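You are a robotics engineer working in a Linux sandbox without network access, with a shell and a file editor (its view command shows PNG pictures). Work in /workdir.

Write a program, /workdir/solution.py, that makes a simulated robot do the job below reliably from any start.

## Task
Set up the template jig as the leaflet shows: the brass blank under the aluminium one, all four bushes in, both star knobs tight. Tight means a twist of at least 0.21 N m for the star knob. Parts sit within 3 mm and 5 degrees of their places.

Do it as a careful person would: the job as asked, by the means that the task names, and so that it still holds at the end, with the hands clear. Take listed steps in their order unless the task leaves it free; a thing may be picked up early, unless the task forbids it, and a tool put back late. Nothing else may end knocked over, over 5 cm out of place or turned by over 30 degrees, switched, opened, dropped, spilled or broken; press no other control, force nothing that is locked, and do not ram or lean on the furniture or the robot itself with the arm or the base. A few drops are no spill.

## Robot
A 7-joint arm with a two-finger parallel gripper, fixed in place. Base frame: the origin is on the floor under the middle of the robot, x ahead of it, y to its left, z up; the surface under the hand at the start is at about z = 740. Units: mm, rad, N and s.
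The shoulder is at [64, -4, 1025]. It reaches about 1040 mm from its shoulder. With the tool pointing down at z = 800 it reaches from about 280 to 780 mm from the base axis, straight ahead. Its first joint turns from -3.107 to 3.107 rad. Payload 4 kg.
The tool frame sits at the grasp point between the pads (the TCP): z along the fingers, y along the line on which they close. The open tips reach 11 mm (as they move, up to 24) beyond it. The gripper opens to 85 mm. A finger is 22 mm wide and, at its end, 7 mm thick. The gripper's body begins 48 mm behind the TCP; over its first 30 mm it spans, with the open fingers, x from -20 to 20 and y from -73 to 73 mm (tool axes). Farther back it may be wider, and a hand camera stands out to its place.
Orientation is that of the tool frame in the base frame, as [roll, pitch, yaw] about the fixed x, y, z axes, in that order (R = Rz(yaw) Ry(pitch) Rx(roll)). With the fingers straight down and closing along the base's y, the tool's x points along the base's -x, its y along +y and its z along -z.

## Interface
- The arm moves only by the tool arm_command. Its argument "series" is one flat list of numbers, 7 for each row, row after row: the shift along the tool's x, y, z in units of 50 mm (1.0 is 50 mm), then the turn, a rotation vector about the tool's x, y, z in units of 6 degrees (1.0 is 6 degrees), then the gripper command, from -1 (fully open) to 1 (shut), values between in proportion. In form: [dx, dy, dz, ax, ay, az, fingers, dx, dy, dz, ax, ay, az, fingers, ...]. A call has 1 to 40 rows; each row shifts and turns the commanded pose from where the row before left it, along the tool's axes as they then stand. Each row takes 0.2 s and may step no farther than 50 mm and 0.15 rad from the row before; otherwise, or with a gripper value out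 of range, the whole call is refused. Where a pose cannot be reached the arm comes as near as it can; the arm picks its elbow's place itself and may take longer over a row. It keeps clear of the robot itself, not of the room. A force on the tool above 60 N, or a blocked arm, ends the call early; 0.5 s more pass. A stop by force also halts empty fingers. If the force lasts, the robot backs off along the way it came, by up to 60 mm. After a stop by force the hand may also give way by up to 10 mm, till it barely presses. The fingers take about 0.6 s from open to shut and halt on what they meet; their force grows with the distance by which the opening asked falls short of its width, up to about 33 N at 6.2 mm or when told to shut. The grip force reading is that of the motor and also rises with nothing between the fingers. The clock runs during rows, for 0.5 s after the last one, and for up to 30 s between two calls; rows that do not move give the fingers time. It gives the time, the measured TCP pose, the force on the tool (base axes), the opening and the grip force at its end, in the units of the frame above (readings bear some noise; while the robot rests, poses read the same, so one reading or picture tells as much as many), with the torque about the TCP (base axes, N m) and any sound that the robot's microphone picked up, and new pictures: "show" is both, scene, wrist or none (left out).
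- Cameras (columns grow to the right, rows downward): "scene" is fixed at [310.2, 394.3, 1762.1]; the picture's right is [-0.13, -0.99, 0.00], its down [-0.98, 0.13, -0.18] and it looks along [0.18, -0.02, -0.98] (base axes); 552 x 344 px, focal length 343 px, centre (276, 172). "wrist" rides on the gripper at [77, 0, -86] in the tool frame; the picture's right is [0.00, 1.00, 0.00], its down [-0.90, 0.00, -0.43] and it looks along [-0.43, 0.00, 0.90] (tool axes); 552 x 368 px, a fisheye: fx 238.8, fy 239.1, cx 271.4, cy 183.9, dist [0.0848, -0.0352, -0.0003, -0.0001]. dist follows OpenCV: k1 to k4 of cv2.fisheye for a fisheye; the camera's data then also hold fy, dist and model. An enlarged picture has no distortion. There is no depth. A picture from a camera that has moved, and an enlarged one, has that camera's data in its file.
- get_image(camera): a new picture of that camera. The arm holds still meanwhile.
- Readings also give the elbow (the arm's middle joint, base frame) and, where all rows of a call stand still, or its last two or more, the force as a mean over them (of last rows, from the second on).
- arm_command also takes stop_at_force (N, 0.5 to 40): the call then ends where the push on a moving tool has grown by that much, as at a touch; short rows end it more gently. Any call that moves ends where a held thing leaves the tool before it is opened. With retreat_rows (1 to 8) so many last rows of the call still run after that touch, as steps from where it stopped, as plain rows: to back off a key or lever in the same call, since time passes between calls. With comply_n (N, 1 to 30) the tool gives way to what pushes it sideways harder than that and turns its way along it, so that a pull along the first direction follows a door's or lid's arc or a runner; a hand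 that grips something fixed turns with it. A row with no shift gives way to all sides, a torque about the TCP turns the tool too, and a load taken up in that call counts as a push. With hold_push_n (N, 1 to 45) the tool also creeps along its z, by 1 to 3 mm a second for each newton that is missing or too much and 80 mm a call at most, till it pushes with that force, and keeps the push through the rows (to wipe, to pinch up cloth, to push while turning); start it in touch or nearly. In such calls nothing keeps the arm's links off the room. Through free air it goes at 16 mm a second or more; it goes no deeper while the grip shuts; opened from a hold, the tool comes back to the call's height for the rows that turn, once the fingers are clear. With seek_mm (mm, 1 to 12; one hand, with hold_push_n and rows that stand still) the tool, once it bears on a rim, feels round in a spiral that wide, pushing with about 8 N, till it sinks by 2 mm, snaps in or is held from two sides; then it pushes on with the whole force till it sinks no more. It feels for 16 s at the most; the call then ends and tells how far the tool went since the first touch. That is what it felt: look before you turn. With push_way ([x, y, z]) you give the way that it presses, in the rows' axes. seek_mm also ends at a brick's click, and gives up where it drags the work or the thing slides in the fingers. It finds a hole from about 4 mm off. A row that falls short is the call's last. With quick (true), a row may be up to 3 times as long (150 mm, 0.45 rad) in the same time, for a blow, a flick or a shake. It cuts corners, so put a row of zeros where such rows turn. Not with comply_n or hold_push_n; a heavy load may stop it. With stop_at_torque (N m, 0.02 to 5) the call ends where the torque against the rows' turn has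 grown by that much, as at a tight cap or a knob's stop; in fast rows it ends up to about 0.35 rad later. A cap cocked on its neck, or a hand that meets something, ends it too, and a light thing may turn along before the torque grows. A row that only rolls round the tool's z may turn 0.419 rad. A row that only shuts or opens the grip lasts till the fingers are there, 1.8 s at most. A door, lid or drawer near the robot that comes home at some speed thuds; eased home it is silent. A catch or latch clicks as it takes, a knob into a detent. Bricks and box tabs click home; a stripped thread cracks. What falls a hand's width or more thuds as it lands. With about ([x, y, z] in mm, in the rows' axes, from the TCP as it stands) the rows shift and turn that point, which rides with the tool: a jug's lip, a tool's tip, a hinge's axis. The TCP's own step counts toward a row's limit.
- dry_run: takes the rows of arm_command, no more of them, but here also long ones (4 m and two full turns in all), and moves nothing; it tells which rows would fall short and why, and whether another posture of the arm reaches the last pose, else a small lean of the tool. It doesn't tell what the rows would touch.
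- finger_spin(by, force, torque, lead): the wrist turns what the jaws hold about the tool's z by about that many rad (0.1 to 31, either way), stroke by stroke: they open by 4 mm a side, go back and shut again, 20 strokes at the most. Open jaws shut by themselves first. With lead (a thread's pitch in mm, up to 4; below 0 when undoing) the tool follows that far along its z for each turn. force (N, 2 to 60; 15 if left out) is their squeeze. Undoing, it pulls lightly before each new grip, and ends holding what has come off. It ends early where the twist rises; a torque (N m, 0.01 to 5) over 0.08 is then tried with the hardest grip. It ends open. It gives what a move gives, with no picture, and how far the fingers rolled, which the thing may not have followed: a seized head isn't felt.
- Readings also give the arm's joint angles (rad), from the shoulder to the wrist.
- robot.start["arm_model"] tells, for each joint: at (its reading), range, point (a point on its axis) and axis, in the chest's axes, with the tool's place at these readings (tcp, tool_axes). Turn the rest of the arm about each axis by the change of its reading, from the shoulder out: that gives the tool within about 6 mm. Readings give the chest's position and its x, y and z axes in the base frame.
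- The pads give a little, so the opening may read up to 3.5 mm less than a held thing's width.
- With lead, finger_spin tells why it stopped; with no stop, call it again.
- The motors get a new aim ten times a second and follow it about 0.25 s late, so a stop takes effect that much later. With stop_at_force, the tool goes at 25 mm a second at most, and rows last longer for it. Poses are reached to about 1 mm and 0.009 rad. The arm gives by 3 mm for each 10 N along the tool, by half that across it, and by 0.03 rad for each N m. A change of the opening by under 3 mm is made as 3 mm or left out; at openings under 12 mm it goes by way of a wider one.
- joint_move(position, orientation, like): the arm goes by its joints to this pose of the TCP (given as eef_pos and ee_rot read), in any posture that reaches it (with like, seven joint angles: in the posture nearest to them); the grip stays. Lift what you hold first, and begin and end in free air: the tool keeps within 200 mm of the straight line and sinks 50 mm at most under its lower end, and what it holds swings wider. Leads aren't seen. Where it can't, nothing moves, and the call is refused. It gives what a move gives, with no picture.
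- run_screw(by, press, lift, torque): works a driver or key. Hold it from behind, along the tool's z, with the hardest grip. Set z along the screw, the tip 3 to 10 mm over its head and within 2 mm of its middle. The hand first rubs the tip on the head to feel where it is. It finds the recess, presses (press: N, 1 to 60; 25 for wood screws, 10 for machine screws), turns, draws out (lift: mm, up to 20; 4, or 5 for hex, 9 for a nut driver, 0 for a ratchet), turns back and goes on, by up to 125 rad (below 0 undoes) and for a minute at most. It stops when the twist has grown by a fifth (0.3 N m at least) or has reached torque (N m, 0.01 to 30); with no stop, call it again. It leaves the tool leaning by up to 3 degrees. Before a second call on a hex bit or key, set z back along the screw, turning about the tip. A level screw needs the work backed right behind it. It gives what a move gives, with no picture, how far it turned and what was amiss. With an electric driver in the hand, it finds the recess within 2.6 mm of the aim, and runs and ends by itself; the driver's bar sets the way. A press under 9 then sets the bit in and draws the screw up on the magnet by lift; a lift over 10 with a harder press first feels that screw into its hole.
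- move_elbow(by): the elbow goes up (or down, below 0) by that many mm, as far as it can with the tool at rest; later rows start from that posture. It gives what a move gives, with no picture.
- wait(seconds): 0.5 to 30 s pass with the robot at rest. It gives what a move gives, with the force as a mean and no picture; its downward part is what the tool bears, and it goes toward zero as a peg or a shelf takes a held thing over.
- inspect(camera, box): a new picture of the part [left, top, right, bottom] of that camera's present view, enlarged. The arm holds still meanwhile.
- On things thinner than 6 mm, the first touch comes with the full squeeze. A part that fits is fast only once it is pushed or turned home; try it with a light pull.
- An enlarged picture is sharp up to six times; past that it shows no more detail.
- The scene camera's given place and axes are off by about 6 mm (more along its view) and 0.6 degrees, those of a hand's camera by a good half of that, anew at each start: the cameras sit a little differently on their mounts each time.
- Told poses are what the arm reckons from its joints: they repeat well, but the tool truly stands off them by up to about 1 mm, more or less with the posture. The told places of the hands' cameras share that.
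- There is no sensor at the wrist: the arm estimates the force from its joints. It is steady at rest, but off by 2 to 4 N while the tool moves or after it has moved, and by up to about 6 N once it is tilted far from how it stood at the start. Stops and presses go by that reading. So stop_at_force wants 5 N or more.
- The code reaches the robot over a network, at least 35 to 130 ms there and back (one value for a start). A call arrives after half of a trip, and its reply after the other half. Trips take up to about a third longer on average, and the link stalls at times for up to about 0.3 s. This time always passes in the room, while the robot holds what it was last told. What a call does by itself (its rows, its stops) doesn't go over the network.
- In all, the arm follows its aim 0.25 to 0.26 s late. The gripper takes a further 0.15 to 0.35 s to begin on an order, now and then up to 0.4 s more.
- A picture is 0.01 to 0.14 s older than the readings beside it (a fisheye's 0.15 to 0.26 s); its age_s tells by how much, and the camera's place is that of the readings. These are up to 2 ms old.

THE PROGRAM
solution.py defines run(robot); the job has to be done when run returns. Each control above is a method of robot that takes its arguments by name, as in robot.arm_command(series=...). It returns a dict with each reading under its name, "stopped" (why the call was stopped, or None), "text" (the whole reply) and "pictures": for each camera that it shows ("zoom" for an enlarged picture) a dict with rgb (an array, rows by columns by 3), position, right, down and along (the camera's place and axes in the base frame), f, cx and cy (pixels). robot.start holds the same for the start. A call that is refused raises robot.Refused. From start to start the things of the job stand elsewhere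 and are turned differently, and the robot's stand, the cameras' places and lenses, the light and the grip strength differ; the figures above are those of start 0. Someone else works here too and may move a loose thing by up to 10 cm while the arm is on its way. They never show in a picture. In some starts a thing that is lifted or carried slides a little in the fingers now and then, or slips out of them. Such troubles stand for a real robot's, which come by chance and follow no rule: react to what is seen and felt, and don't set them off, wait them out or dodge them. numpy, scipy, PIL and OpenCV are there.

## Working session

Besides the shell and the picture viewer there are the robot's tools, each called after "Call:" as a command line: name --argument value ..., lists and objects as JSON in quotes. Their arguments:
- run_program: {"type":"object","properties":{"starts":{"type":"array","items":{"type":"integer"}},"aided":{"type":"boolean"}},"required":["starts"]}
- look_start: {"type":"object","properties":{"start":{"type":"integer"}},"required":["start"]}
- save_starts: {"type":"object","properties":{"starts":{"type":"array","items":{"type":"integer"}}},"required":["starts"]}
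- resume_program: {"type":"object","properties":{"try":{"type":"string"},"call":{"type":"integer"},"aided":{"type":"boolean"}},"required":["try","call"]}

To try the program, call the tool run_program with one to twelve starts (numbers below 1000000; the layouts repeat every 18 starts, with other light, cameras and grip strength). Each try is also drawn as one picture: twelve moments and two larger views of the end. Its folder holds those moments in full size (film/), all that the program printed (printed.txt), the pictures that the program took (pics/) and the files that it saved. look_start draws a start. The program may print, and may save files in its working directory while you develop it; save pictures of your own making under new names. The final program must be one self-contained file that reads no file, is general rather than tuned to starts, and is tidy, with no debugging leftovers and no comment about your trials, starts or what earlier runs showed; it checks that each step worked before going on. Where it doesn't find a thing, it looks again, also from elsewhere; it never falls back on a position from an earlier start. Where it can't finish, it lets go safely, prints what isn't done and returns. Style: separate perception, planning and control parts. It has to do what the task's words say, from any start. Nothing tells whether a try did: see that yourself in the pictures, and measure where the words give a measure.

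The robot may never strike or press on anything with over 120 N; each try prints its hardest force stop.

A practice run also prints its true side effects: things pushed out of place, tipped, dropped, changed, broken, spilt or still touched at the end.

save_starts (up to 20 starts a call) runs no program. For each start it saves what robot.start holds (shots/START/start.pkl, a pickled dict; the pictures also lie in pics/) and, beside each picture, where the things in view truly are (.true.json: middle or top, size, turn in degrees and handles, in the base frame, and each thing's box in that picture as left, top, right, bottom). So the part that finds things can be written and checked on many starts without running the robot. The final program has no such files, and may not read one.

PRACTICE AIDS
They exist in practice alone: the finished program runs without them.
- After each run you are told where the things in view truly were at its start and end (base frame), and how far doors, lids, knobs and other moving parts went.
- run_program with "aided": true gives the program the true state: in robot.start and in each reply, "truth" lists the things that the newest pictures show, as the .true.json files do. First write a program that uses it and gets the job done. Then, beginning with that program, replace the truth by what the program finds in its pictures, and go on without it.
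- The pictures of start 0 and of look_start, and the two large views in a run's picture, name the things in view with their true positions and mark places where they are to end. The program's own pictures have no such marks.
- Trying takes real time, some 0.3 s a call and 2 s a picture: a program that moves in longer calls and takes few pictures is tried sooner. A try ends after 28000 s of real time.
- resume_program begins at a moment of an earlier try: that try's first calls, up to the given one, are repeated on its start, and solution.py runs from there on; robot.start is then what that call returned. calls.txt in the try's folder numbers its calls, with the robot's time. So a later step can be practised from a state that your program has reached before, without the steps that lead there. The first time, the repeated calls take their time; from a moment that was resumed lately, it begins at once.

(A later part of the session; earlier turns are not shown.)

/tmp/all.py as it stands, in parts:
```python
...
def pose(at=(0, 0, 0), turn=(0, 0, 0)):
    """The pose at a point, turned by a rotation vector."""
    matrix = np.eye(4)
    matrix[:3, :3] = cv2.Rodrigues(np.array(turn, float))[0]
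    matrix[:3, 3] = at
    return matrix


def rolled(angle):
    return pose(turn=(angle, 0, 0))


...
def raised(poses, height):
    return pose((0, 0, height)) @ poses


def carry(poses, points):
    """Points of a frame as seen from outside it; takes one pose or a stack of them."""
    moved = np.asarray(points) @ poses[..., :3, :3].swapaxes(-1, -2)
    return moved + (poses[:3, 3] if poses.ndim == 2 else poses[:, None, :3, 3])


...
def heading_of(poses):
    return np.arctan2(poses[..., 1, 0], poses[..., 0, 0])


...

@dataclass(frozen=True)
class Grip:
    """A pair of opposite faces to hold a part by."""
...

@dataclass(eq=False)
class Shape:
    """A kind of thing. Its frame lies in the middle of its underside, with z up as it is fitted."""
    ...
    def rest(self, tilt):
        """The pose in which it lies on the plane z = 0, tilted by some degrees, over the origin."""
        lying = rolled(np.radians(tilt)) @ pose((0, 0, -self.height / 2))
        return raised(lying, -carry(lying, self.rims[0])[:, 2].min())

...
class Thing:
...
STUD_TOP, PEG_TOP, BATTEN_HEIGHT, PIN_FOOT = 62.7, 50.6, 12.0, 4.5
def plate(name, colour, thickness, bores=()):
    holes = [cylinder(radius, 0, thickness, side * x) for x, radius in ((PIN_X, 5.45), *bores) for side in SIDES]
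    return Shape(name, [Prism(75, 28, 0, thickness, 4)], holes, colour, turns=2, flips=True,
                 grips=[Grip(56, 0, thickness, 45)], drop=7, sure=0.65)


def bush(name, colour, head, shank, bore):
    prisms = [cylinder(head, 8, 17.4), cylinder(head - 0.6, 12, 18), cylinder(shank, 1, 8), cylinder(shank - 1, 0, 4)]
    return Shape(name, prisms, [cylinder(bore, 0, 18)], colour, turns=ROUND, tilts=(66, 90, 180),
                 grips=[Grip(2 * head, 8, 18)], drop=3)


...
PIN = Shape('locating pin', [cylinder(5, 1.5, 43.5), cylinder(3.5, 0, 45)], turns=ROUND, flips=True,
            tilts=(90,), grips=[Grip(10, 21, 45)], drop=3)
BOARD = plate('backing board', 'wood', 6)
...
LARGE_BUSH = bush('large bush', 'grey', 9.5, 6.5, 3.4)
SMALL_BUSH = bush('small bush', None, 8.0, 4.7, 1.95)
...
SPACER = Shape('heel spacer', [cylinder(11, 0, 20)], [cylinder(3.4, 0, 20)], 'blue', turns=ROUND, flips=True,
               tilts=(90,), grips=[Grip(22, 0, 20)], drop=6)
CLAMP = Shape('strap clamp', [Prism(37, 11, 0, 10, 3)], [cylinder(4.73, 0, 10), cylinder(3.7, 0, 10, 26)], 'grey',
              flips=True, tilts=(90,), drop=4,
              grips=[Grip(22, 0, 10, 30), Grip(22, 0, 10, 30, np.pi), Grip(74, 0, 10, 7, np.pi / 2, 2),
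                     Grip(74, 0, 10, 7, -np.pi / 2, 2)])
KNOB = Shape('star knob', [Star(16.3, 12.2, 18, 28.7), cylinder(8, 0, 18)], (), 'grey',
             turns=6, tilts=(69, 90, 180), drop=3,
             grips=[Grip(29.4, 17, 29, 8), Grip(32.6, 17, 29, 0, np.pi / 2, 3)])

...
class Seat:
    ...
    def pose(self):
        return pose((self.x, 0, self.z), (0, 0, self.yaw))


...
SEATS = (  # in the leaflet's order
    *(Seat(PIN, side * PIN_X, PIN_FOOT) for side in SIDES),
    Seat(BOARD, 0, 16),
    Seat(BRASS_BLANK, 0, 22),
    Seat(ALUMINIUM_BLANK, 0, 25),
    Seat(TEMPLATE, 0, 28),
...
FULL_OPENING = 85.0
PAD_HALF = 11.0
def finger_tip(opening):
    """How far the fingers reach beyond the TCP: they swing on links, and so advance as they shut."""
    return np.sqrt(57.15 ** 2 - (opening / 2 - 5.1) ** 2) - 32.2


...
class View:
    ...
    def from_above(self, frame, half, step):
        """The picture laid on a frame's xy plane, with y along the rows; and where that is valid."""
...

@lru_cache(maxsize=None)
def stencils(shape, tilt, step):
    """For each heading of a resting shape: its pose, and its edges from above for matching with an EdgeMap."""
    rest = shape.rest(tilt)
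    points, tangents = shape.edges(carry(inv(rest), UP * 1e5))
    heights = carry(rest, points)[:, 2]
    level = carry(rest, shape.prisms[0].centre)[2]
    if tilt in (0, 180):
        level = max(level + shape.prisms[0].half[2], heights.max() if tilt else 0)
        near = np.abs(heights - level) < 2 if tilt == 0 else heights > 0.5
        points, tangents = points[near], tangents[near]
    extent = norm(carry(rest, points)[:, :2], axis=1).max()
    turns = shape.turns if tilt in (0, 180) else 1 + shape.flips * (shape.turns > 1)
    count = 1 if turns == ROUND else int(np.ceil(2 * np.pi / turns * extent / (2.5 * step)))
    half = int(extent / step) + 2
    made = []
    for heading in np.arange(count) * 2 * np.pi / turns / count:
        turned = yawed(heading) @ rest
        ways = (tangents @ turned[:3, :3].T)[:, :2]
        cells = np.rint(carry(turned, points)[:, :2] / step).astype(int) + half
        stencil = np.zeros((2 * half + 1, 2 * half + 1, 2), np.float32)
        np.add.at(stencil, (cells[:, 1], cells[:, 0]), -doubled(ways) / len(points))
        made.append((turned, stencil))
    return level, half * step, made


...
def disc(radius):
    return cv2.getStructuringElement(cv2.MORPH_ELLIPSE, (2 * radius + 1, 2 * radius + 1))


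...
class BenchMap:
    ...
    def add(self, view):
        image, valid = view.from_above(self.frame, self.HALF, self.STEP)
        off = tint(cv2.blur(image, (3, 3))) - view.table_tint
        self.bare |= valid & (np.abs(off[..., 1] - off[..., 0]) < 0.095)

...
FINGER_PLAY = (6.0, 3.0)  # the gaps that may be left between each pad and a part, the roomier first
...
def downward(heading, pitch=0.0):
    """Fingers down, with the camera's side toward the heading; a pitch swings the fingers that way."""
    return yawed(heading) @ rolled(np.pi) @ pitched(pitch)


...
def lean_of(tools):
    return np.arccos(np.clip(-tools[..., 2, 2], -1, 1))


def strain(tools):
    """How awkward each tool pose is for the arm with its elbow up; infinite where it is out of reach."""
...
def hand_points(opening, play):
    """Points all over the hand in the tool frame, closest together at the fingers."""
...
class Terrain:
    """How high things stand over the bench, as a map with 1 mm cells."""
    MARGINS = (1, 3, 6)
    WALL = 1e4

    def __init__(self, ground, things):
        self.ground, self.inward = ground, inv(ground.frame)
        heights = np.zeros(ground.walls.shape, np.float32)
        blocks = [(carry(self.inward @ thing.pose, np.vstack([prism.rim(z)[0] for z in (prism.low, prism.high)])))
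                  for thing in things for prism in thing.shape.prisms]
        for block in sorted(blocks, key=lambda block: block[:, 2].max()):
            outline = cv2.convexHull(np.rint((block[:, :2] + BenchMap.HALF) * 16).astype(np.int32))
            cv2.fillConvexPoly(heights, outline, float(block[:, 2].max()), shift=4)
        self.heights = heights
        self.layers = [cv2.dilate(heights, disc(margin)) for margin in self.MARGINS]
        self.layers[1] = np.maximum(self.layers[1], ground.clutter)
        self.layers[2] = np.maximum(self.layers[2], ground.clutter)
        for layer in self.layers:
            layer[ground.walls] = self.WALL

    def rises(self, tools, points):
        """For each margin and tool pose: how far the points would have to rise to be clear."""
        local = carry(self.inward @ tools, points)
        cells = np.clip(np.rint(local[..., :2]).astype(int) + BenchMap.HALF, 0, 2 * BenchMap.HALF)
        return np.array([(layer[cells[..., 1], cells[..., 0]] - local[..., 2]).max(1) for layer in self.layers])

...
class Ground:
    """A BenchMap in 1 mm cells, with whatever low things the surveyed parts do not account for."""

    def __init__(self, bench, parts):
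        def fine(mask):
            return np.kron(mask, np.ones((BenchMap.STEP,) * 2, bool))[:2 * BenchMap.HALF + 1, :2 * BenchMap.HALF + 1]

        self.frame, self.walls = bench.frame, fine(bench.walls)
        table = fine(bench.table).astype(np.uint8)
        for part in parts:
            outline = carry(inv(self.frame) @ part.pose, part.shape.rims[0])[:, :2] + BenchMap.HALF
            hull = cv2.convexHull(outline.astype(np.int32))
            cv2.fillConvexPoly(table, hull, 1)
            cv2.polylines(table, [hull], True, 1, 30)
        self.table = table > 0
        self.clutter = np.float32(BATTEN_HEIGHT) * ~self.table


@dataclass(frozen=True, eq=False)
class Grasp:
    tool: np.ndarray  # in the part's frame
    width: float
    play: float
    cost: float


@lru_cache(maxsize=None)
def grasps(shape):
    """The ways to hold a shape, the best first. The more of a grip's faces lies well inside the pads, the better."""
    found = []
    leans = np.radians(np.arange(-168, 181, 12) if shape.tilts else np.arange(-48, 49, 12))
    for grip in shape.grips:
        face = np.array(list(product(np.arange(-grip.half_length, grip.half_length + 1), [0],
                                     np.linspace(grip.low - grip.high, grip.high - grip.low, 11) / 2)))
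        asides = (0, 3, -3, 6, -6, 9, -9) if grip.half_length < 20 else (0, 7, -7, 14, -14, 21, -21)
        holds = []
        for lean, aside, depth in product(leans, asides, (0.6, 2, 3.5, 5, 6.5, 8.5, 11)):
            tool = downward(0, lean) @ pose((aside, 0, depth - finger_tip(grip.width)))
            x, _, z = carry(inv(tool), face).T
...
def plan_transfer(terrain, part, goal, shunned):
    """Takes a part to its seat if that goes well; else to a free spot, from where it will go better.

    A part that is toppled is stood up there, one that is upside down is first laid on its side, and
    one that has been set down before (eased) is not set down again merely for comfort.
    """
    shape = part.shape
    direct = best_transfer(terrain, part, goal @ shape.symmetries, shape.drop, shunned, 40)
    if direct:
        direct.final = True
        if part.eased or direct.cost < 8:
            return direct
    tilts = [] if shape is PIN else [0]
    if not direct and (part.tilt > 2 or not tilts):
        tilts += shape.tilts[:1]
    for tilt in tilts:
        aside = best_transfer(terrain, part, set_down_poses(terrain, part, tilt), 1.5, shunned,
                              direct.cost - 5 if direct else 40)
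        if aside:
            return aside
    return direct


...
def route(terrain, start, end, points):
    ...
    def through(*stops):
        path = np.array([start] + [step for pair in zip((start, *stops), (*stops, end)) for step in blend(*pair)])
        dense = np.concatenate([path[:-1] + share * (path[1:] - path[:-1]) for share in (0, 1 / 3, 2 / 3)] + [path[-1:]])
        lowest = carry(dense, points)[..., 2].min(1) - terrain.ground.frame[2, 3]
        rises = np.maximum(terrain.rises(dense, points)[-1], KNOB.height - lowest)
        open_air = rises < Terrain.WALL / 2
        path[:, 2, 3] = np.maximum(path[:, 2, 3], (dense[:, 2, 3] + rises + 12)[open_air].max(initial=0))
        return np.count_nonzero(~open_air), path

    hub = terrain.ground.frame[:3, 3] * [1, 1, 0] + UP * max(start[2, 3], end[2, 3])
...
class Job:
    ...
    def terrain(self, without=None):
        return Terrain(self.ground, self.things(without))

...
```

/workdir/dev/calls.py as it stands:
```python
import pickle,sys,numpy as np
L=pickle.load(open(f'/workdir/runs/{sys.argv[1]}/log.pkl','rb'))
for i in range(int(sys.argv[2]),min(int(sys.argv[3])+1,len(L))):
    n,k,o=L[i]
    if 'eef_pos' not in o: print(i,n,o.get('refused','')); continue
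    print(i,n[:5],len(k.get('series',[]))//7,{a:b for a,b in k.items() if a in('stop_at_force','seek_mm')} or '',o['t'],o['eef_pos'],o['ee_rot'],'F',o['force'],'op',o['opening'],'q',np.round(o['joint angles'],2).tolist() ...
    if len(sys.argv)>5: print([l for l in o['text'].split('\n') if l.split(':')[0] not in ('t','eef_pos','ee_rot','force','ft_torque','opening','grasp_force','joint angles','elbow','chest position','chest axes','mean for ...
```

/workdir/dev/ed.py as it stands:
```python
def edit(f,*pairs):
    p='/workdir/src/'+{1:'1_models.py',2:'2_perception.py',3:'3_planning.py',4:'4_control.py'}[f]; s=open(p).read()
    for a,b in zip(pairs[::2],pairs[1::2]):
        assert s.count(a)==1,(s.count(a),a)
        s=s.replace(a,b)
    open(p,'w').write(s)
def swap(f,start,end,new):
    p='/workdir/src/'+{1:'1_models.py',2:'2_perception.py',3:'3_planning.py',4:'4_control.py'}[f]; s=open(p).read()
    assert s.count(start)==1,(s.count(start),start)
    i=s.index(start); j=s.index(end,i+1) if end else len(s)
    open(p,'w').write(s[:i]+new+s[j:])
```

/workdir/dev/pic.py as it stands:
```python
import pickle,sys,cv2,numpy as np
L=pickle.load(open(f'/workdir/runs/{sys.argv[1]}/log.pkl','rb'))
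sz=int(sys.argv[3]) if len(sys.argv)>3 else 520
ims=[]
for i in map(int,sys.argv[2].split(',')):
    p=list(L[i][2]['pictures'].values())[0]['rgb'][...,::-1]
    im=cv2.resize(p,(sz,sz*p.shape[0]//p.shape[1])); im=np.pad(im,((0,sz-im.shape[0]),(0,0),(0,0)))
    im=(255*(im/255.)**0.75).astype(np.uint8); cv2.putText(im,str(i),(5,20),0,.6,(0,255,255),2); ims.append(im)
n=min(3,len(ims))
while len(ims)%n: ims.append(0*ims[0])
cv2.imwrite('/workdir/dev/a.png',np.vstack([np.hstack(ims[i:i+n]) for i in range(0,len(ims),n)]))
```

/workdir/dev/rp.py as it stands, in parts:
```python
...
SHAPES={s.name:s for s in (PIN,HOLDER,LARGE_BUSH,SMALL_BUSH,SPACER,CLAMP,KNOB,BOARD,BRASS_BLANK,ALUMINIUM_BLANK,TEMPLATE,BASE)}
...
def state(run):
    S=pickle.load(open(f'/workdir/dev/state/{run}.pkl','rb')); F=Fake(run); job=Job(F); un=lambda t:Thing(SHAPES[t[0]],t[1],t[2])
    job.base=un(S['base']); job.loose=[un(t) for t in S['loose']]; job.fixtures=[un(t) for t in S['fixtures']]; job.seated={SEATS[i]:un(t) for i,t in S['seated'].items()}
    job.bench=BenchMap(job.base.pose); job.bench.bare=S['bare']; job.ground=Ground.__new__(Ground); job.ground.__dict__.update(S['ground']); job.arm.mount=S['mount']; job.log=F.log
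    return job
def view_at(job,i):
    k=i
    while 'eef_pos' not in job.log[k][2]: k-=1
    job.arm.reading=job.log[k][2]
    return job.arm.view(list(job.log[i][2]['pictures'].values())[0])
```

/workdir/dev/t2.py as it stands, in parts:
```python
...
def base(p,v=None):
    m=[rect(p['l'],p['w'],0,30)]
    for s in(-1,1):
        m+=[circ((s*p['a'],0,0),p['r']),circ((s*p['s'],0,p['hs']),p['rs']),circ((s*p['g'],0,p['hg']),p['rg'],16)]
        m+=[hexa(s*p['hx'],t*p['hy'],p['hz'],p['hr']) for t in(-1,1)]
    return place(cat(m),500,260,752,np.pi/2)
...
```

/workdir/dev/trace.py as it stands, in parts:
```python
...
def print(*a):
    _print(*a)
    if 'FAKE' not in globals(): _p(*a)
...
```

View /workdir/dev/a.png

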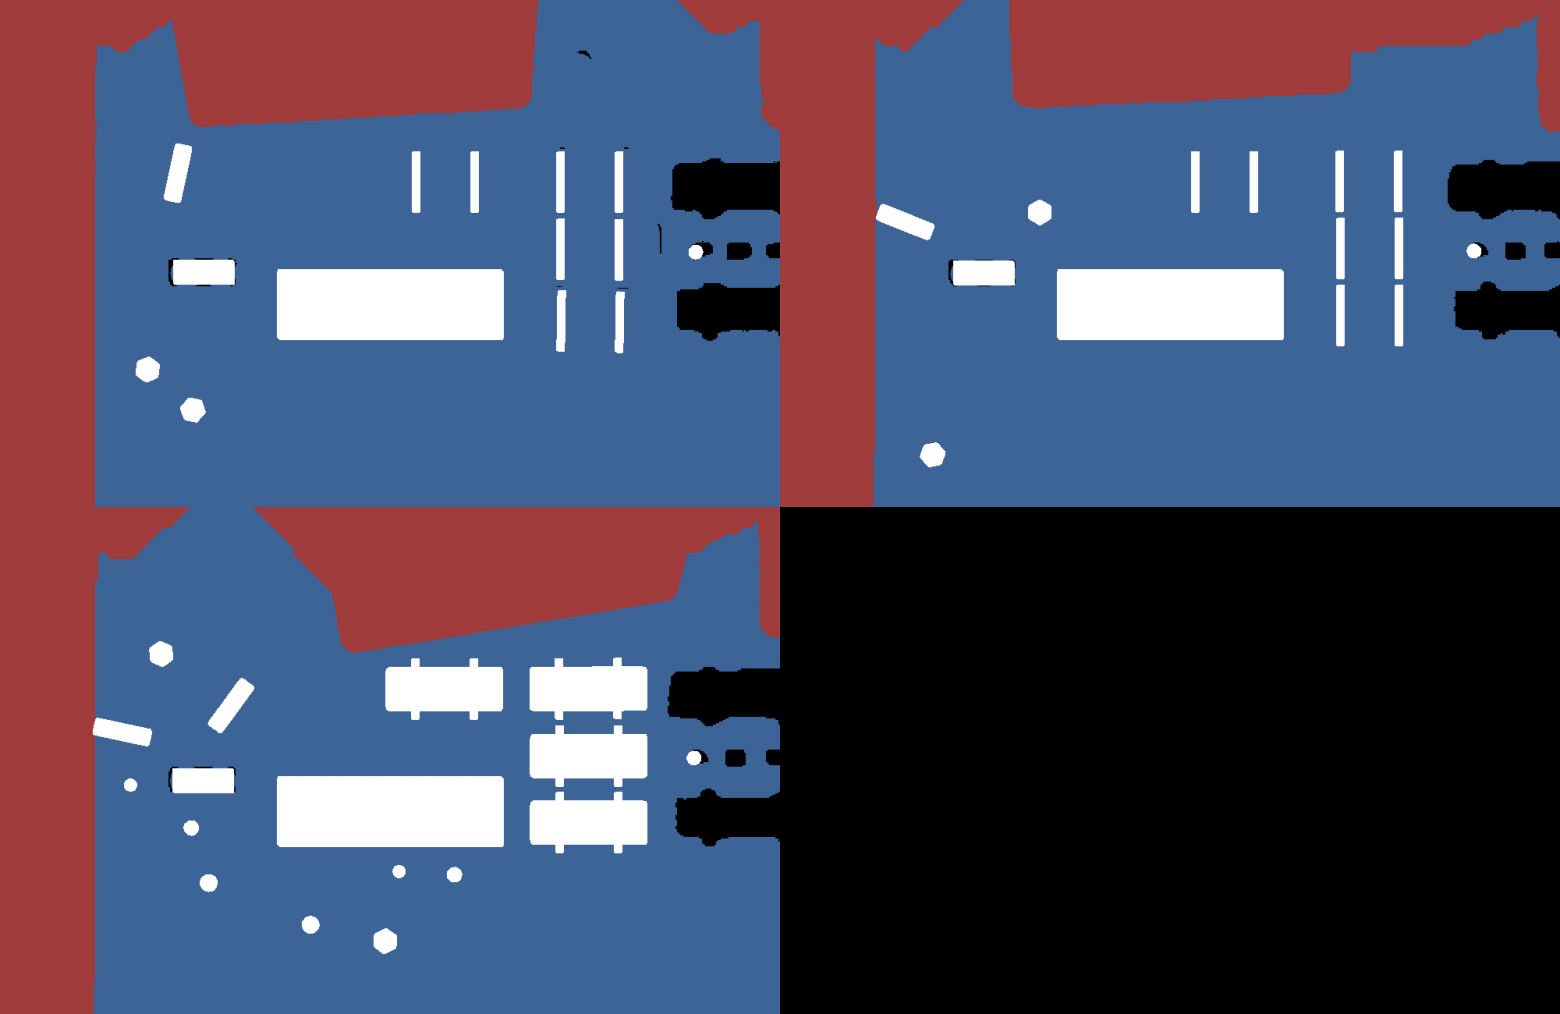

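```bash
cd /workdir; python3 - <<'E'
import json,glob
for n in (7,8,9):
    seen=set()
    for f in glob.glob(f'shots/{n}/pics/*.true.json'):
        for t in json.load(open(f))['things']:
            if ('leaflet' in t['name'] or 'wall' in t['name'] or 'table' in t['name'] or 'clamp' in t['name'] or 'bench' in t['name']) and str(t.get('centre')) not in seen:
                seen.add(str(t.get('centre'))); print(n,{k:v for k,v in t.items() if k!='box'})
E
ls runs/022_start9/film
```

```text
7 {'name': 'strap clamp', 'centre': [328.0, -667.0, 745.0], 'size': [74.0, 22.0, 10.0], 'yaw': -19.0, 'tilt': 0, 'foot_top_z': [740.0, 750.0]}
7 {'name': 'strap clamp', 'centre': [532.0, -669.0, 745.0], 'size': [74.0, 22.0, 10.0], 'yaw': 78.0, 'tilt': 0, 'foot_top_z': [740.0, 750.0]}
8 {'name': 'strap clamp', 'centre': [514.0, -588.0, 745.0], 'size': [74.0, 22.0, 10.0], 'yaw': -126.0, 'tilt': 0, 'foot_top_z': [740.0, 750.0]}
8 {'name': 'strap clamp', 'centre': [653.0, -554.0, 745.0], 'size': [74.0, 22.0, 10.0], 'yaw': 168.0, 'tilt': 0, 'foot_top_z': [740.0, 750.0]}
9 {'name': 'strap clamp', 'centre': [434.0, 487.0, 745.0], 'size': [74.0, 22.0, 10.0], 'yaw': 174.0, 'tilt': 0, 'foot_top_z': [740.0, 750.0]}
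9 {'name': 'strap clamp', 'centre': [607.0, 600.0, 745.0], 'size': [74.0, 22.0, 10.0], 'yaw': 68.0, 'tilt': 0, 'foot_top_z': [740.0, 750.0]}
00_0s.png
01_28s.png
02_46s.png
03_70s.png
04_91s.png
05_113s.png
06_158s.png
07_189s.png
08_238s.png
09_301s.png
10_353s.png
11_424s.png
```

View /workdir/runs/022_start9/film.png

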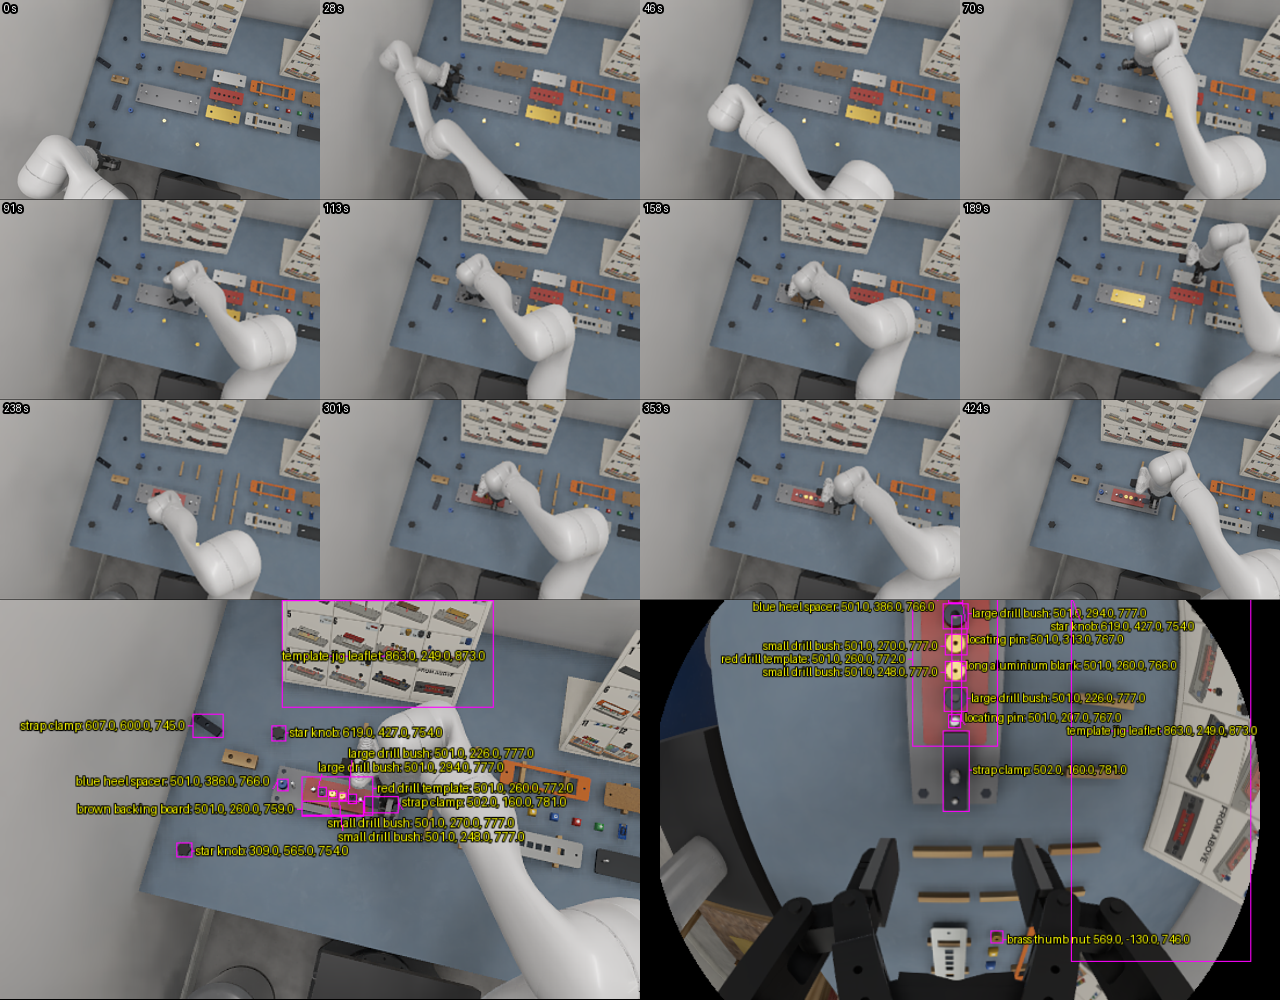

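```bash
cd /workdir; python3 - <<'E'
import json,glob
for n in range(18):
    seen=set()
    for f in glob.glob(f'shots/{n}/pics/*.true.json'):
        for t in json.load(open(f))['things']:
            if ('leafl' in t['name'] or 'base' in t['name']) and str(t.get('centre')) not in seen:
                seen.add(str(t.get('centre'))); print(n,{k:v for k,v in t.items() if k!='box'})
E
python3 - <<'E'
import json,glob
print(sorted({t['name'] for f in glob.glob(f'/workdir/shots/*/pics/*.true.json') for t in json.load(open(f))['things']}))
E
python3 dev/pic.py 022_start8 6,8,23,25,27,29 450; python3 dev/calls.py 022_start8 0 12
```

```text
['blue heel spacer', 'brass blank', 'brass thumb nut', 'brown backing board', 'large drill bush', 'locating pin', 'long aluminium blank', 'red drill template', 'small drill bush', 'star knob', 'strap clamp']
0 start 0  0.0 [105.0, -360.2, 1108.2] [3.14, 0.0, 3.14] F [0.0, 0.0, 0.0] op 85.1 q  
1 get_image 
2 arm_c 7  3.9 [321.7, -423.5, 1071.5] [3.138, -0.004, 3.14] F [-2.7, -0.9, 0.3] op 85.1 q  
3 joint 0  10.1 [320.5, -422.8, 1071.8] [-3.14, 0.003, -1.569] F [0.0, 0.5, -1.2] op 85.1 q  
4 arm_c 2  11.0 [320.5, -422.9, 1071.8] [-3.14, 0.002, -1.569] F [0.0, 0.5, -1.2] op 85.1 q  
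5 get_image 
6 arm_c 11  14.4 [317.0, -261.7, 989.6] [3.138, -0.6, -1.573] F [1.0, -1.0, -0.1] op 85.1 q  
7 get_image 
8 arm_c 9  17.0 [316.8, -375.3, 916.2] [3.141, -0.201, -1.572] F [-0.1, 0.1, 1.1] op 85.1 q  
9 inspect 
10 arm_c 17  21.2 [335.3, -453.6, 866.2] [3.141, -0.051, 3.14] F [1.3, 0.5, -0.3] op 85.1 q  
11 inspect 
12 arm_c 11  24.2 [441.4, -453.5, 839.8] [-3.14, -0.651, 3.135] F [-3.6, 0.4, -0.4] op 85.1 q  Traceback (most recent call last):
  File "/workdir/dev/pic.py", line 6, in <module>
    p=list(L[i][2]['pictures'].values())[0]['rgb'][...,::-1]
      ~~~~~~~~~~~~~~~~~~~~~~~~~~~~~~~~~~^^^
IndexError: list index out of range
```

```bash
cd /workdir; python3 dev/pic.py 022_start8 1,5,7,25,27,29 520; grep -rh -i "leaflet" runs/02*/printed.txt | head -3; grep -i -c leaflet start0/pics/*.json
```

```text
start0/pics/000_scene.json:0
start0/pics/000_wrist.json:0
```

View /workdir/dev/a.png

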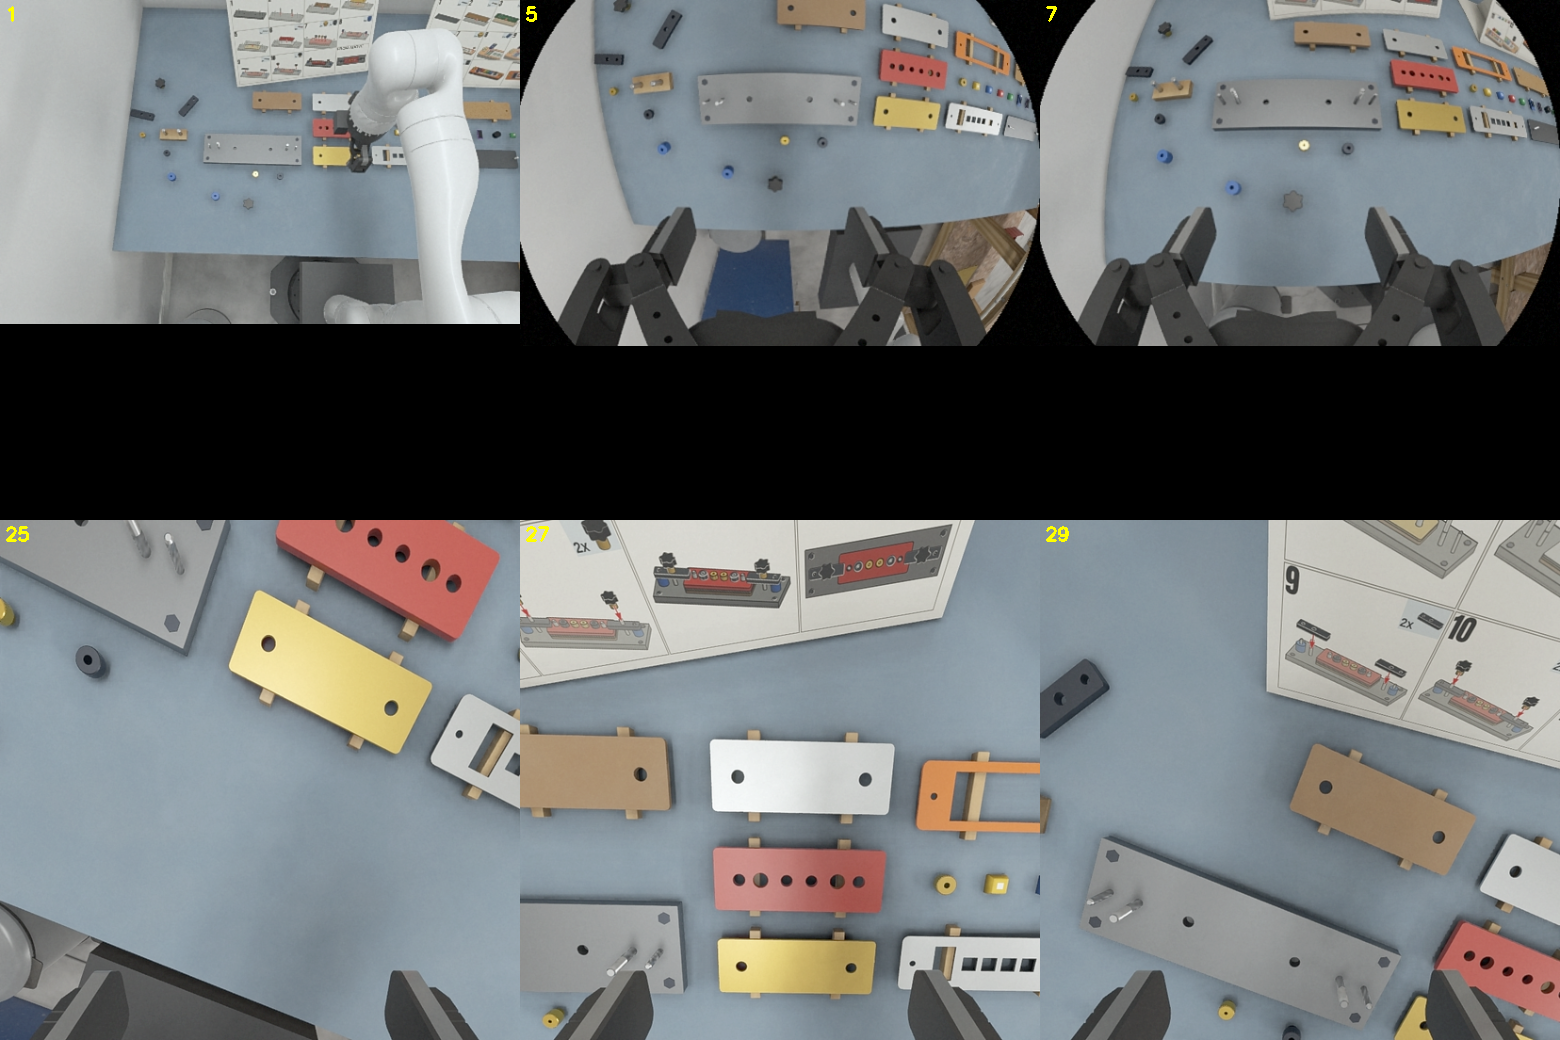

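```bash
cd /workdir; cat > /tmp/t.py <<'E'
exec(open('/workdir/dev/rp.py').read())
for r in ('022_start7','022_start9'):
    job=state(r); part=[t for t in job.loose if t.shape is CLAMP][0]; T=job.terrain(part)
    starts=part.pose@CLAMP.symmetries; rows={}
    for g in grasps(CLAMP):
        picks=starts@g.tool; s=strain(picks); rs=T.rises(picks,hand_points(g.width,g.play))[0]; li=strain(raised(picks,60))
        for p,a,b,c in zip(picks,s,rs,li):
            k=(g.width,round(np.degrees(lean_of(p))),round(np.degrees(np.arctan2(p[1,2],p[0,2]))) if lean_of(p)>.05 else 0,round(np.degrees(heading_of(p))))
            if np.isfinite(a): rows[k]=min(rows.get(k,(1e9,)),(round(float(b),1),round(float(a),1),round(float(c),1)))
    print(r,part.middle, carry(inv(job.base.pose),part.middle)); [print('  ',k,v) for k,v in sorted(rows.items())]
E
python3 /tmp/t.py
```

```text
022_start7 [ 532.79 -669.06  744.77] [-272.31  168.47    5.06]
   (22, 36, -102, -102) (0.1, 1.6, 1.7)
   (22, 36, -102, 78) (0.1, 1.7, 1.8)
   (22, 48, -102, -102) (0.1, 2.1, 2.0)
   (22, 48, -102, 78) (9739.5, 2.1, 2.0)
   (22, 60, -102, -102) (9832.1, 4.1, 3.9)
   (22, 60, -102, 78) (9832.5, 3.8, 3.7)
   (74, 36, -12, -12) (9957.5, 1.2, 1.2)
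   (74, 36, -12, 168) (9955.5, 1.2, 1.3)
   (74, 48, -12, -12) (9957.3, 2.1, 2.1)
   (74, 48, -12, 168) (9952.3, 2.1, 2.1)
   (74, 60, -12, -12) (9959.8, 4.6, 4.3)
   (74, 60, -12, 168) (9958.5, 4.1, 4.0)
022_start9 [606.47 600.14 744.8 ] [-339.99  105.83    4.98]
   (22, 24, 68, -112) (0.0, 2.6, inf)
   (22, 24, 68, 68) (9861.1, 0.5, 0.5)
   (22, 36, 68, -112) (0.1, 2.1, 2.2)
   (22, 36, 68, 68) (2.0, 1.6, 1.2)
   (22, 48, 68, -112) (23.0, 4.7, 3.8)
   (22, 48, 68, 68) (0.2, 4.9, 3.8)
```

```bash
cd /workdir; cat > /tmp/t.py <<'E'
exec(open('/workdir/dev/rp.py').read())
job=state('022_start7'); part=[t for t in job.loose if t.shape is CLAMP][0]; T=job.terrain(part)
for g in grasps(CLAMP):
    if g.width==22 and g.play==3 and abs(np.degrees(lean_of(g.tool))-36)<1 and g.tool[0,2]>0 and g.tool[0,0]>0:
        tip=carry(g.tool,[0,0,finger_tip(22)]); print(tip, round(g.cost,1), carry(g.tool,hand_points(22,3))[:,2].min().round(1))
E
python3 /tmp/t.py
```

```text
[ 6.47 -0.   -3.9 ] 4.2 -10.4
[ 0.8  -0.   -8.01] 4.3 -14.5
[-0.67 -0.   -5.99] 4.3 -12.5
[ 5.   -0.   -1.88] 4.3 -8.3
[-1.84 -0.   -4.37] 4.3 -10.8
[-2.72 -0.   -3.16] 4.4 -9.6
[ 3.82 -0.   -0.26] 4.5 -6.7
[-3.61 -0.   -1.95] 4.5 -8.4
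[-4.49 -0.   -0.73] 4.7 -7.2
[ 2.94 -0.    0.95] 4.7 -5.5
[12.13 -0.    0.22] 4.8 -6.3
[-5.31 -0.    0.4 ] 4.9 -6.1
[ 2.06 -0.    2.17] 4.9 -4.3
[ -6.33  -0.   -10.11] 4.9 -16.6
[-7.51 -0.   -8.49] 4.9 -15.0
[ -4.86  -0.   -12.13] 4.9 -18.6
[-8.39 -0.   -7.27] 4.9 -13.7
[-9.27 -0.   -6.06] 5.0 -12.5
[-10.15  -0.    -4.85] 5.0 -11.3
[-10.97  -0.    -3.71] 5.1 -10.2
[ 1.18 -0.    3.38] 5.2 -3.1
[10.66 -0.    2.24] 5.2 -4.2
[ 0.35 -0.    4.51] 5.4 -2.0
[ 9.48 -0.    3.86] 5.5 -2.6
[8.6  0.   5.07] 5.7 -1.4
[7.72 0.   6.28] 5.9 -0.2
[17.79 -0.    4.33] 6.2 -2.1
[16.32  0.    6.35] 6.6 -0.1
[-16.64  -0.    -7.83] 6.7 -14.3
[-15.81  -0.    -8.96] 6.7 -15.4
[-14.93  -0.   -10.18] 6.7 -16.6
[-14.05  -0.   -11.39] 6.7 -17.9
[-13.17  -0.   -12.6 ] 6.7 -19.1
[-11.99  -0.   -14.22] 6.7 -20.7
[-10.52  -0.   -16.24] 6.7 -22.7
```

```bash
cd /workdir; cat > /tmp/t.py <<'E'
exec(open('/workdir/dev/rp.py').read())
for r in ('022_start7','022_start9','022_start8','022_start10','022_start3'):
    job=state(r); W=job.ground.walls; xs=np.arange(30,200,5); ys=[np.argmax(W[740:,640+x])+100+6 for x in xs]; a,b=np.polyfit(xs,ys,1)
    ids=[i for i in range(20,32) if job.log[i][0]=='inspect'][-3:-1]; V=[view_at(job,i) for i in ids]; res=[]
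    for sl in range(30,85,1):
        F=job.base.pose@pose((110,a*110+b,0),(0,0,np.arctan(a)))@rolled(np.radians(sl))@pose((0,60,0))
        (i1,v1),(i2,v2)=[v.from_above(F,110,1) for v in V]; m=v1&v2; m[:55]=False
        g=[cv2.GaussianBlur(i.mean(2),(0,0),1.5)[m] for i in (i1,i2)]
        res.append((np.corrcoef(*g)[0,1] if m.sum()>500 else -1,sl,m.sum()))
    print(r,round(b),round(np.degrees(np.arctan(a)),1),max(res))
E
python3 /tmp/t.py
```

```text
022_start7 219 22.9 (np.float64(0.8062034886444007), 80, np.int64(5614))
022_start9 266 3.2 (np.float64(0.983084418064696), 66, np.int64(4724))
022_start8 217 9.6 (np.float64(0.9723821108238753), 65, np.int64(7228))
022_start10 258 5.8 (np.float64(0.9867746672404225), 68, np.int64(4956))
022_start3 257 -5.6 (np.float64(0.9828680802110229), 66, np.int64(6612))
```

```bash
cd /workdir; cp src/all.py dev/vers/022_all.py; cat > /tmp/e.py <<'E'
exec(open('/workdir/dev/ed.py').read())
swap(1,'@dataclass(frozen=True)\nclass Grip:','@dataclass(eq=False)\nclass Shape:','''@dataclass(frozen=True, eq=False)
class Grip:
    """A pair of opposite faces to hold a part by."""
    width: float
    frame: np.ndarray  # midway between the faces, with y across them
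    half_x: float      # half the size of the faces; nought where the pads meet a round side
    half_z: float
    cost: float


def by_sides(width, low, high, half_length=0.0, heading=0.0, cost=0.0):
    return Grip(width, pose((0, 0, (low + high) / 2), (0, 0, heading)), half_length, (high - low) / 2, cost)


def by_ends(height, half_x, half_y):
    """The last resort for a part that lies toppled against something."""
    return Grip(height, pose((0, 0, height / 2), (np.pi / 2, 0, 0)), half_x, half_y, 5)


''')
edit(1,'grips=[Grip(56, 0, thickness, 45)]','grips=[by_sides(56, 0, thickness, 45)]',
'grips=[Grip(2 * head, 8, 18)]','grips=[by_sides(2 * head, 8, 18), by_ends(18, 3, 3)]',
'grips=[Grip(10, 21, 45)]','grips=[by_sides(10, 21, 45), by_ends(45, 3, 3)]',
'grips=[Grip(22, 0, 20)]','grips=[by_sides(22, 0, 20), by_ends(20, 8, 8)]',
'''              grips=[Grip(22, 0, 10, 30), Grip(22, 0, 10, 30, np.pi), Grip(74, 0, 10, 7, np.pi / 2, 2),
                     Grip(74, 0, 10, 7, -np.pi / 2, 2)])''',
'''              grips=[by_sides(22, 0, 10, 30), by_sides(22, 0, 10, 30, np.pi), by_ends(10, 30, 11),
                     by_sides(74, 0, 10, 7, np.pi / 2, 2), by_sides(74, 0, 10, 7, -np.pi / 2, 2)])''',
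'grips=[Grip(29.4, 17, 29, 8), Grip(32.6, 17, 29, 0, np.pi / 2, 3)])','grips=[by_sides(29.4, 17, 29, 8), by_sides(32.6, 17, 29, 0, np.pi / 2, 3), by_ends(28.7, 6, 6)])')
swap(3,'@lru_cache(maxsize=None)\ndef grasps(shape):','@dataclass\nclass Transfer','''@lru_cache(maxsize=None)
def grasps(shape):
    """The ways to hold a shape, the best first. The more of a grip's faces lies well inside the pads, the better."""
    found = []
    for grip in shape.grips:
        face = np.array(list(product(np.arange(-grip.half_x, grip.half_x + 1), [0],
                                     np.linspace(-grip.half_z, grip.half_z, 11))))
        leans = np.radians(np.arange(-168, 181, 12) if shape.tilts else np.arange(-48, 49, 12))
        if shape.turns > 2 and grip.frame[2, 2] < 0.5:  # the ends of a round part are alike at every lean
            leans = np.radians([0, 30])
        offsets = [(7 * step, 0) if grip.half_x > 20 else (0, 3 * step) for step in range(-3, 4)]
        holds = []
        for lean, (slide, aside), depth in product(leans, offsets, GRASP_DEPTHS):
            tool = pose((slide, 0, 0)) @ downward(0, lean) @ pose((aside, 0, depth - finger_tip(grip.width)))
            x, _, z = carry(inv(tool), face).T
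            inside = np.clip(np.minimum(PAD_HALF - np.abs(x), finger_tip(grip.width) - z) / 4, 0, 1)
            holds.append((tool, inside.sum(), ((slide + aside) / 15) ** 2 + 0.8 * (lean != 0)))
        fullest = max(cover for _, cover, _ in holds)
        found += [Grasp(grip.frame @ tool, grip.width, play, grip.cost + 4 * (1 - cover / fullest) + off + 1.5 * snug)
                  for tool, cover, off in holds if cover > 0.12 * fullest
                  for snug, play in enumerate(FINGER_PLAY) if grip.width + 2 * play < FULL_OPENING]
    return sorted(found, key=lambda grasp: grasp.cost)


''')
edit(3,"SIGHT = ","GRASP_DEPTHS = (-5.5, -4, -2.5, -1, 0.6, 2, 3.5, 5, 6.5, 8.5, 11)  # how far the tips pass the middle of a grip\nSIGHT = ",
'''    MARGINS = (1, 3, 6)
    WALL = 1e4
''','''    MARGINS = (1, 3, 6)
''',
'''        self.layers = [cv2.dilate(heights, disc(margin)) for margin in self.MARGINS]
        self.layers[1] = np.maximum(self.layers[1], ground.clutter)
        self.layers[2] = np.maximum(self.layers[2], ground.clutter)
        for layer in self.layers:
            layer[ground.walls] = self.WALL
''','''        self.layers = [np.maximum(cv2.dilate(heights, disc(margin)), ground.backdrop) for margin in self.MARGINS]
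        self.layers[1:] = [np.maximum(layer, ground.clutter) for layer in self.layers[1:]]
''',
'''    """A BenchMap in 1 mm cells, with whatever low things the surveyed parts do not account for."""
''','''    """A BenchMap in 1 mm cells, with whatever low things the surveyed parts do not account for."""
    WALL = 1e4
    STEEPNESS = 2.6  # a leaflet leans back from its near edge, and rises by less than this for each mm
''',
'''        self.clutter = np.float32(BATTEN_HEIGHT) * ~self.table
''','''        self.clutter = np.float32(BATTEN_HEIGHT) * ~self.table
        depth = cv2.dilate(np.cumsum(self.walls, axis=0, dtype=np.float32), np.ones((1, 61), np.uint8))
        self.backdrop = self.walls * np.where(depth < 120, 10 + self.STEEPNESS * depth, np.float32(self.WALL))
''',
'''        open_air = rises < Terrain.WALL / 2
        path[:, 2, 3] = np.maximum(path[:, 2, 3], (dense[:, 2, 3] + rises + 12)[open_air].max(initial=0))
        return np.count_nonzero(~open_air), path
''','''        open_air = rises < Ground.WALL / 2
        path[:, 2, 3] = np.maximum(path[:, 2, 3], (dense[:, 2, 3] + rises + 12)[open_air].max(initial=0))
        return 1000 * np.count_nonzero(~open_air) + path[:, 2, 3].min() + 40 * len(stops), path
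''',
'''    tilts = [] if shape is PIN else [0]
    if not direct and (part.tilt > 2 or not tilts):
        tilts += shape.tilts[:1]
    for tilt in tilts:
''','''    for tilt in (0,) * (shape is not PIN) + shape.tilts[:1] * (not direct):
''')
E
python3 /tmp/e.py
python3 - <<'E'
s=open('/workdir/dev/rp.py').read()
s=s.replace("job.ground.__dict__.update(S['ground']);","job.ground.__dict__.update(S['ground']); g2=Ground(job.bench,[]); job.ground.backdrop=g2.backdrop;")
open('/workdir/dev/rp.py','w').write(s)
E
cat > /tmp/t.py <<'E'
exec(open('/workdir/dev/rp.py').read())
for s in SHAPES.values():
    if s.grips: t0=time.time(); print(s.name,len(grasps(s)),round(time.time()-t0,2))
def show(job,part,seat):
    t0=time.time(); t=plan_transfer(job.terrain(part),part,job.base.pose@seat.pose,[])
    print(part.shape.name,t and (round(t.cost,1),t.grasp.width,t.grasp.play,np.degrees(lean_of(t.pick)).round(),t.final,t.short,t.goal[:3,3],np.degrees(Thing(part.shape,t.goal).tilt).round()),round(time.time()-t0,1))
for r,sh in (('022_start7',CLAMP),('022_start9',CLAMP),('022_start8',BOARD),('022_start8',CLAMP),('022_start8',KNOB)):
    job=state(r)
    for part in [t for t in job.loose if t.shape is sh]: show(job,part,[s for s in SEATS if s.shape is sh][-1])
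job=state('022_start10')
for sh,tilt,y in ((CLAMP,90,51),(CLAMP,90,75),(PIN,90,50.2),(SPACER,90,56.2),(KNOB,69,62),(KNOB,180,62),(LARGE_BUSH,66,56),(SMALL_BUSH,180,53.5),(SMALL_BUSH,0,53.5),(SPACER,0,56.2)):
    p=Thing(sh,job.base.pose@pose((20,y,0),(0,0,0 if sh is CLAMP else np.pi/2))@sh.rest(tilt)); seat=[s for s in SEATS if s.shape is sh][0]
    keep=job.seated; job.seated={s:t for s,t in keep.items() if SEATS.index(s)<SEATS.index(seat)}; print(tilt,end=' '); show(job,p,seat); job.seated=keep
E
python3 /tmp/t.py
```

```text
locating pin 3792 0.12
large bush 3300 0.12
small bush 3300 0.12
heel spacer 3760 0.12
strap clamp 14868 0.59
star knob 7148 0.23
backing board 1078 0.04
brass blank 1078 0.04
aluminium blank 1078 0.04
drill template 1148 0.04
strap clamp (np.float64(9.9), 74, 3.0, np.float64(36.0), False, np.float64(0.0), array([ 435.7 , -308.79,  739.71]), np.float64(0.0)) 6.9
strap clamp None 10.7
backing board (np.float64(1.9), 56, 6.0, np.float64(0.0), True, np.float64(4.30000000000006), array([ 310.16, -449.75,  756.27]), np.float64(0.0)) 0.1
strap clamp None 11.2
strap clamp (np.float64(6.8), 74, 3.0, np.float64(12.0), False, np.float64(0.0), array([ 574.42, -282.16,  750.27]), np.float64(0.0)) 6.2
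star knob (np.float64(3.7), 29.4, 6.0, np.float64(36.0), True, np.float64(0.0), array([ 410.16, -449.9 ,  793.97]), np.float64(0.0)) 0.4
star knob (np.float64(0.4), 29.4, 6.0, np.float64(0.0), True, np.float64(0.0), array([ 410.16, -449.9 ,  793.97]), np.float64(0.0)) 0.0
90 strap clamp (np.float64(15.2), 74, 3.0, np.float64(30.0), False, np.float64(1.4782032302755568), array([316.53, 451.87, 749.76]), np.float64(0.0)) 7.0
90 strap clamp (np.float64(4.7), 74, 3.0, np.float64(6.0), False, np.float64(0.0), array([385.72, 339.98, 750.76]), np.float64(90.0)) 7.8
90 locating pin None 3.6
90 heel spacer None 5.2
69 star knob (np.float64(6.7), 29.4, 6.0, np.float64(40.0), True, np.float64(0.0), array([501.02, 160.18, 793.46]), np.float64(0.0)) 1.6
180 star knob None 5.2
66 large bush None 4.4
180 small bush None 2.5
0 small bush (np.float64(2.8), 16.0, 6.0, np.float64(0.0), True, np.float64(2.300000000000014), array([500.87, 249.18, 767.76]), np.float64(0.0)) 0.5
0 heel spacer (np.float64(2.4), 22, 6.0, np.float64(0.0), True, np.float64(0.0), array([501.06, 134.18, 755.76]), np.float64(0.0)) 0.3
```

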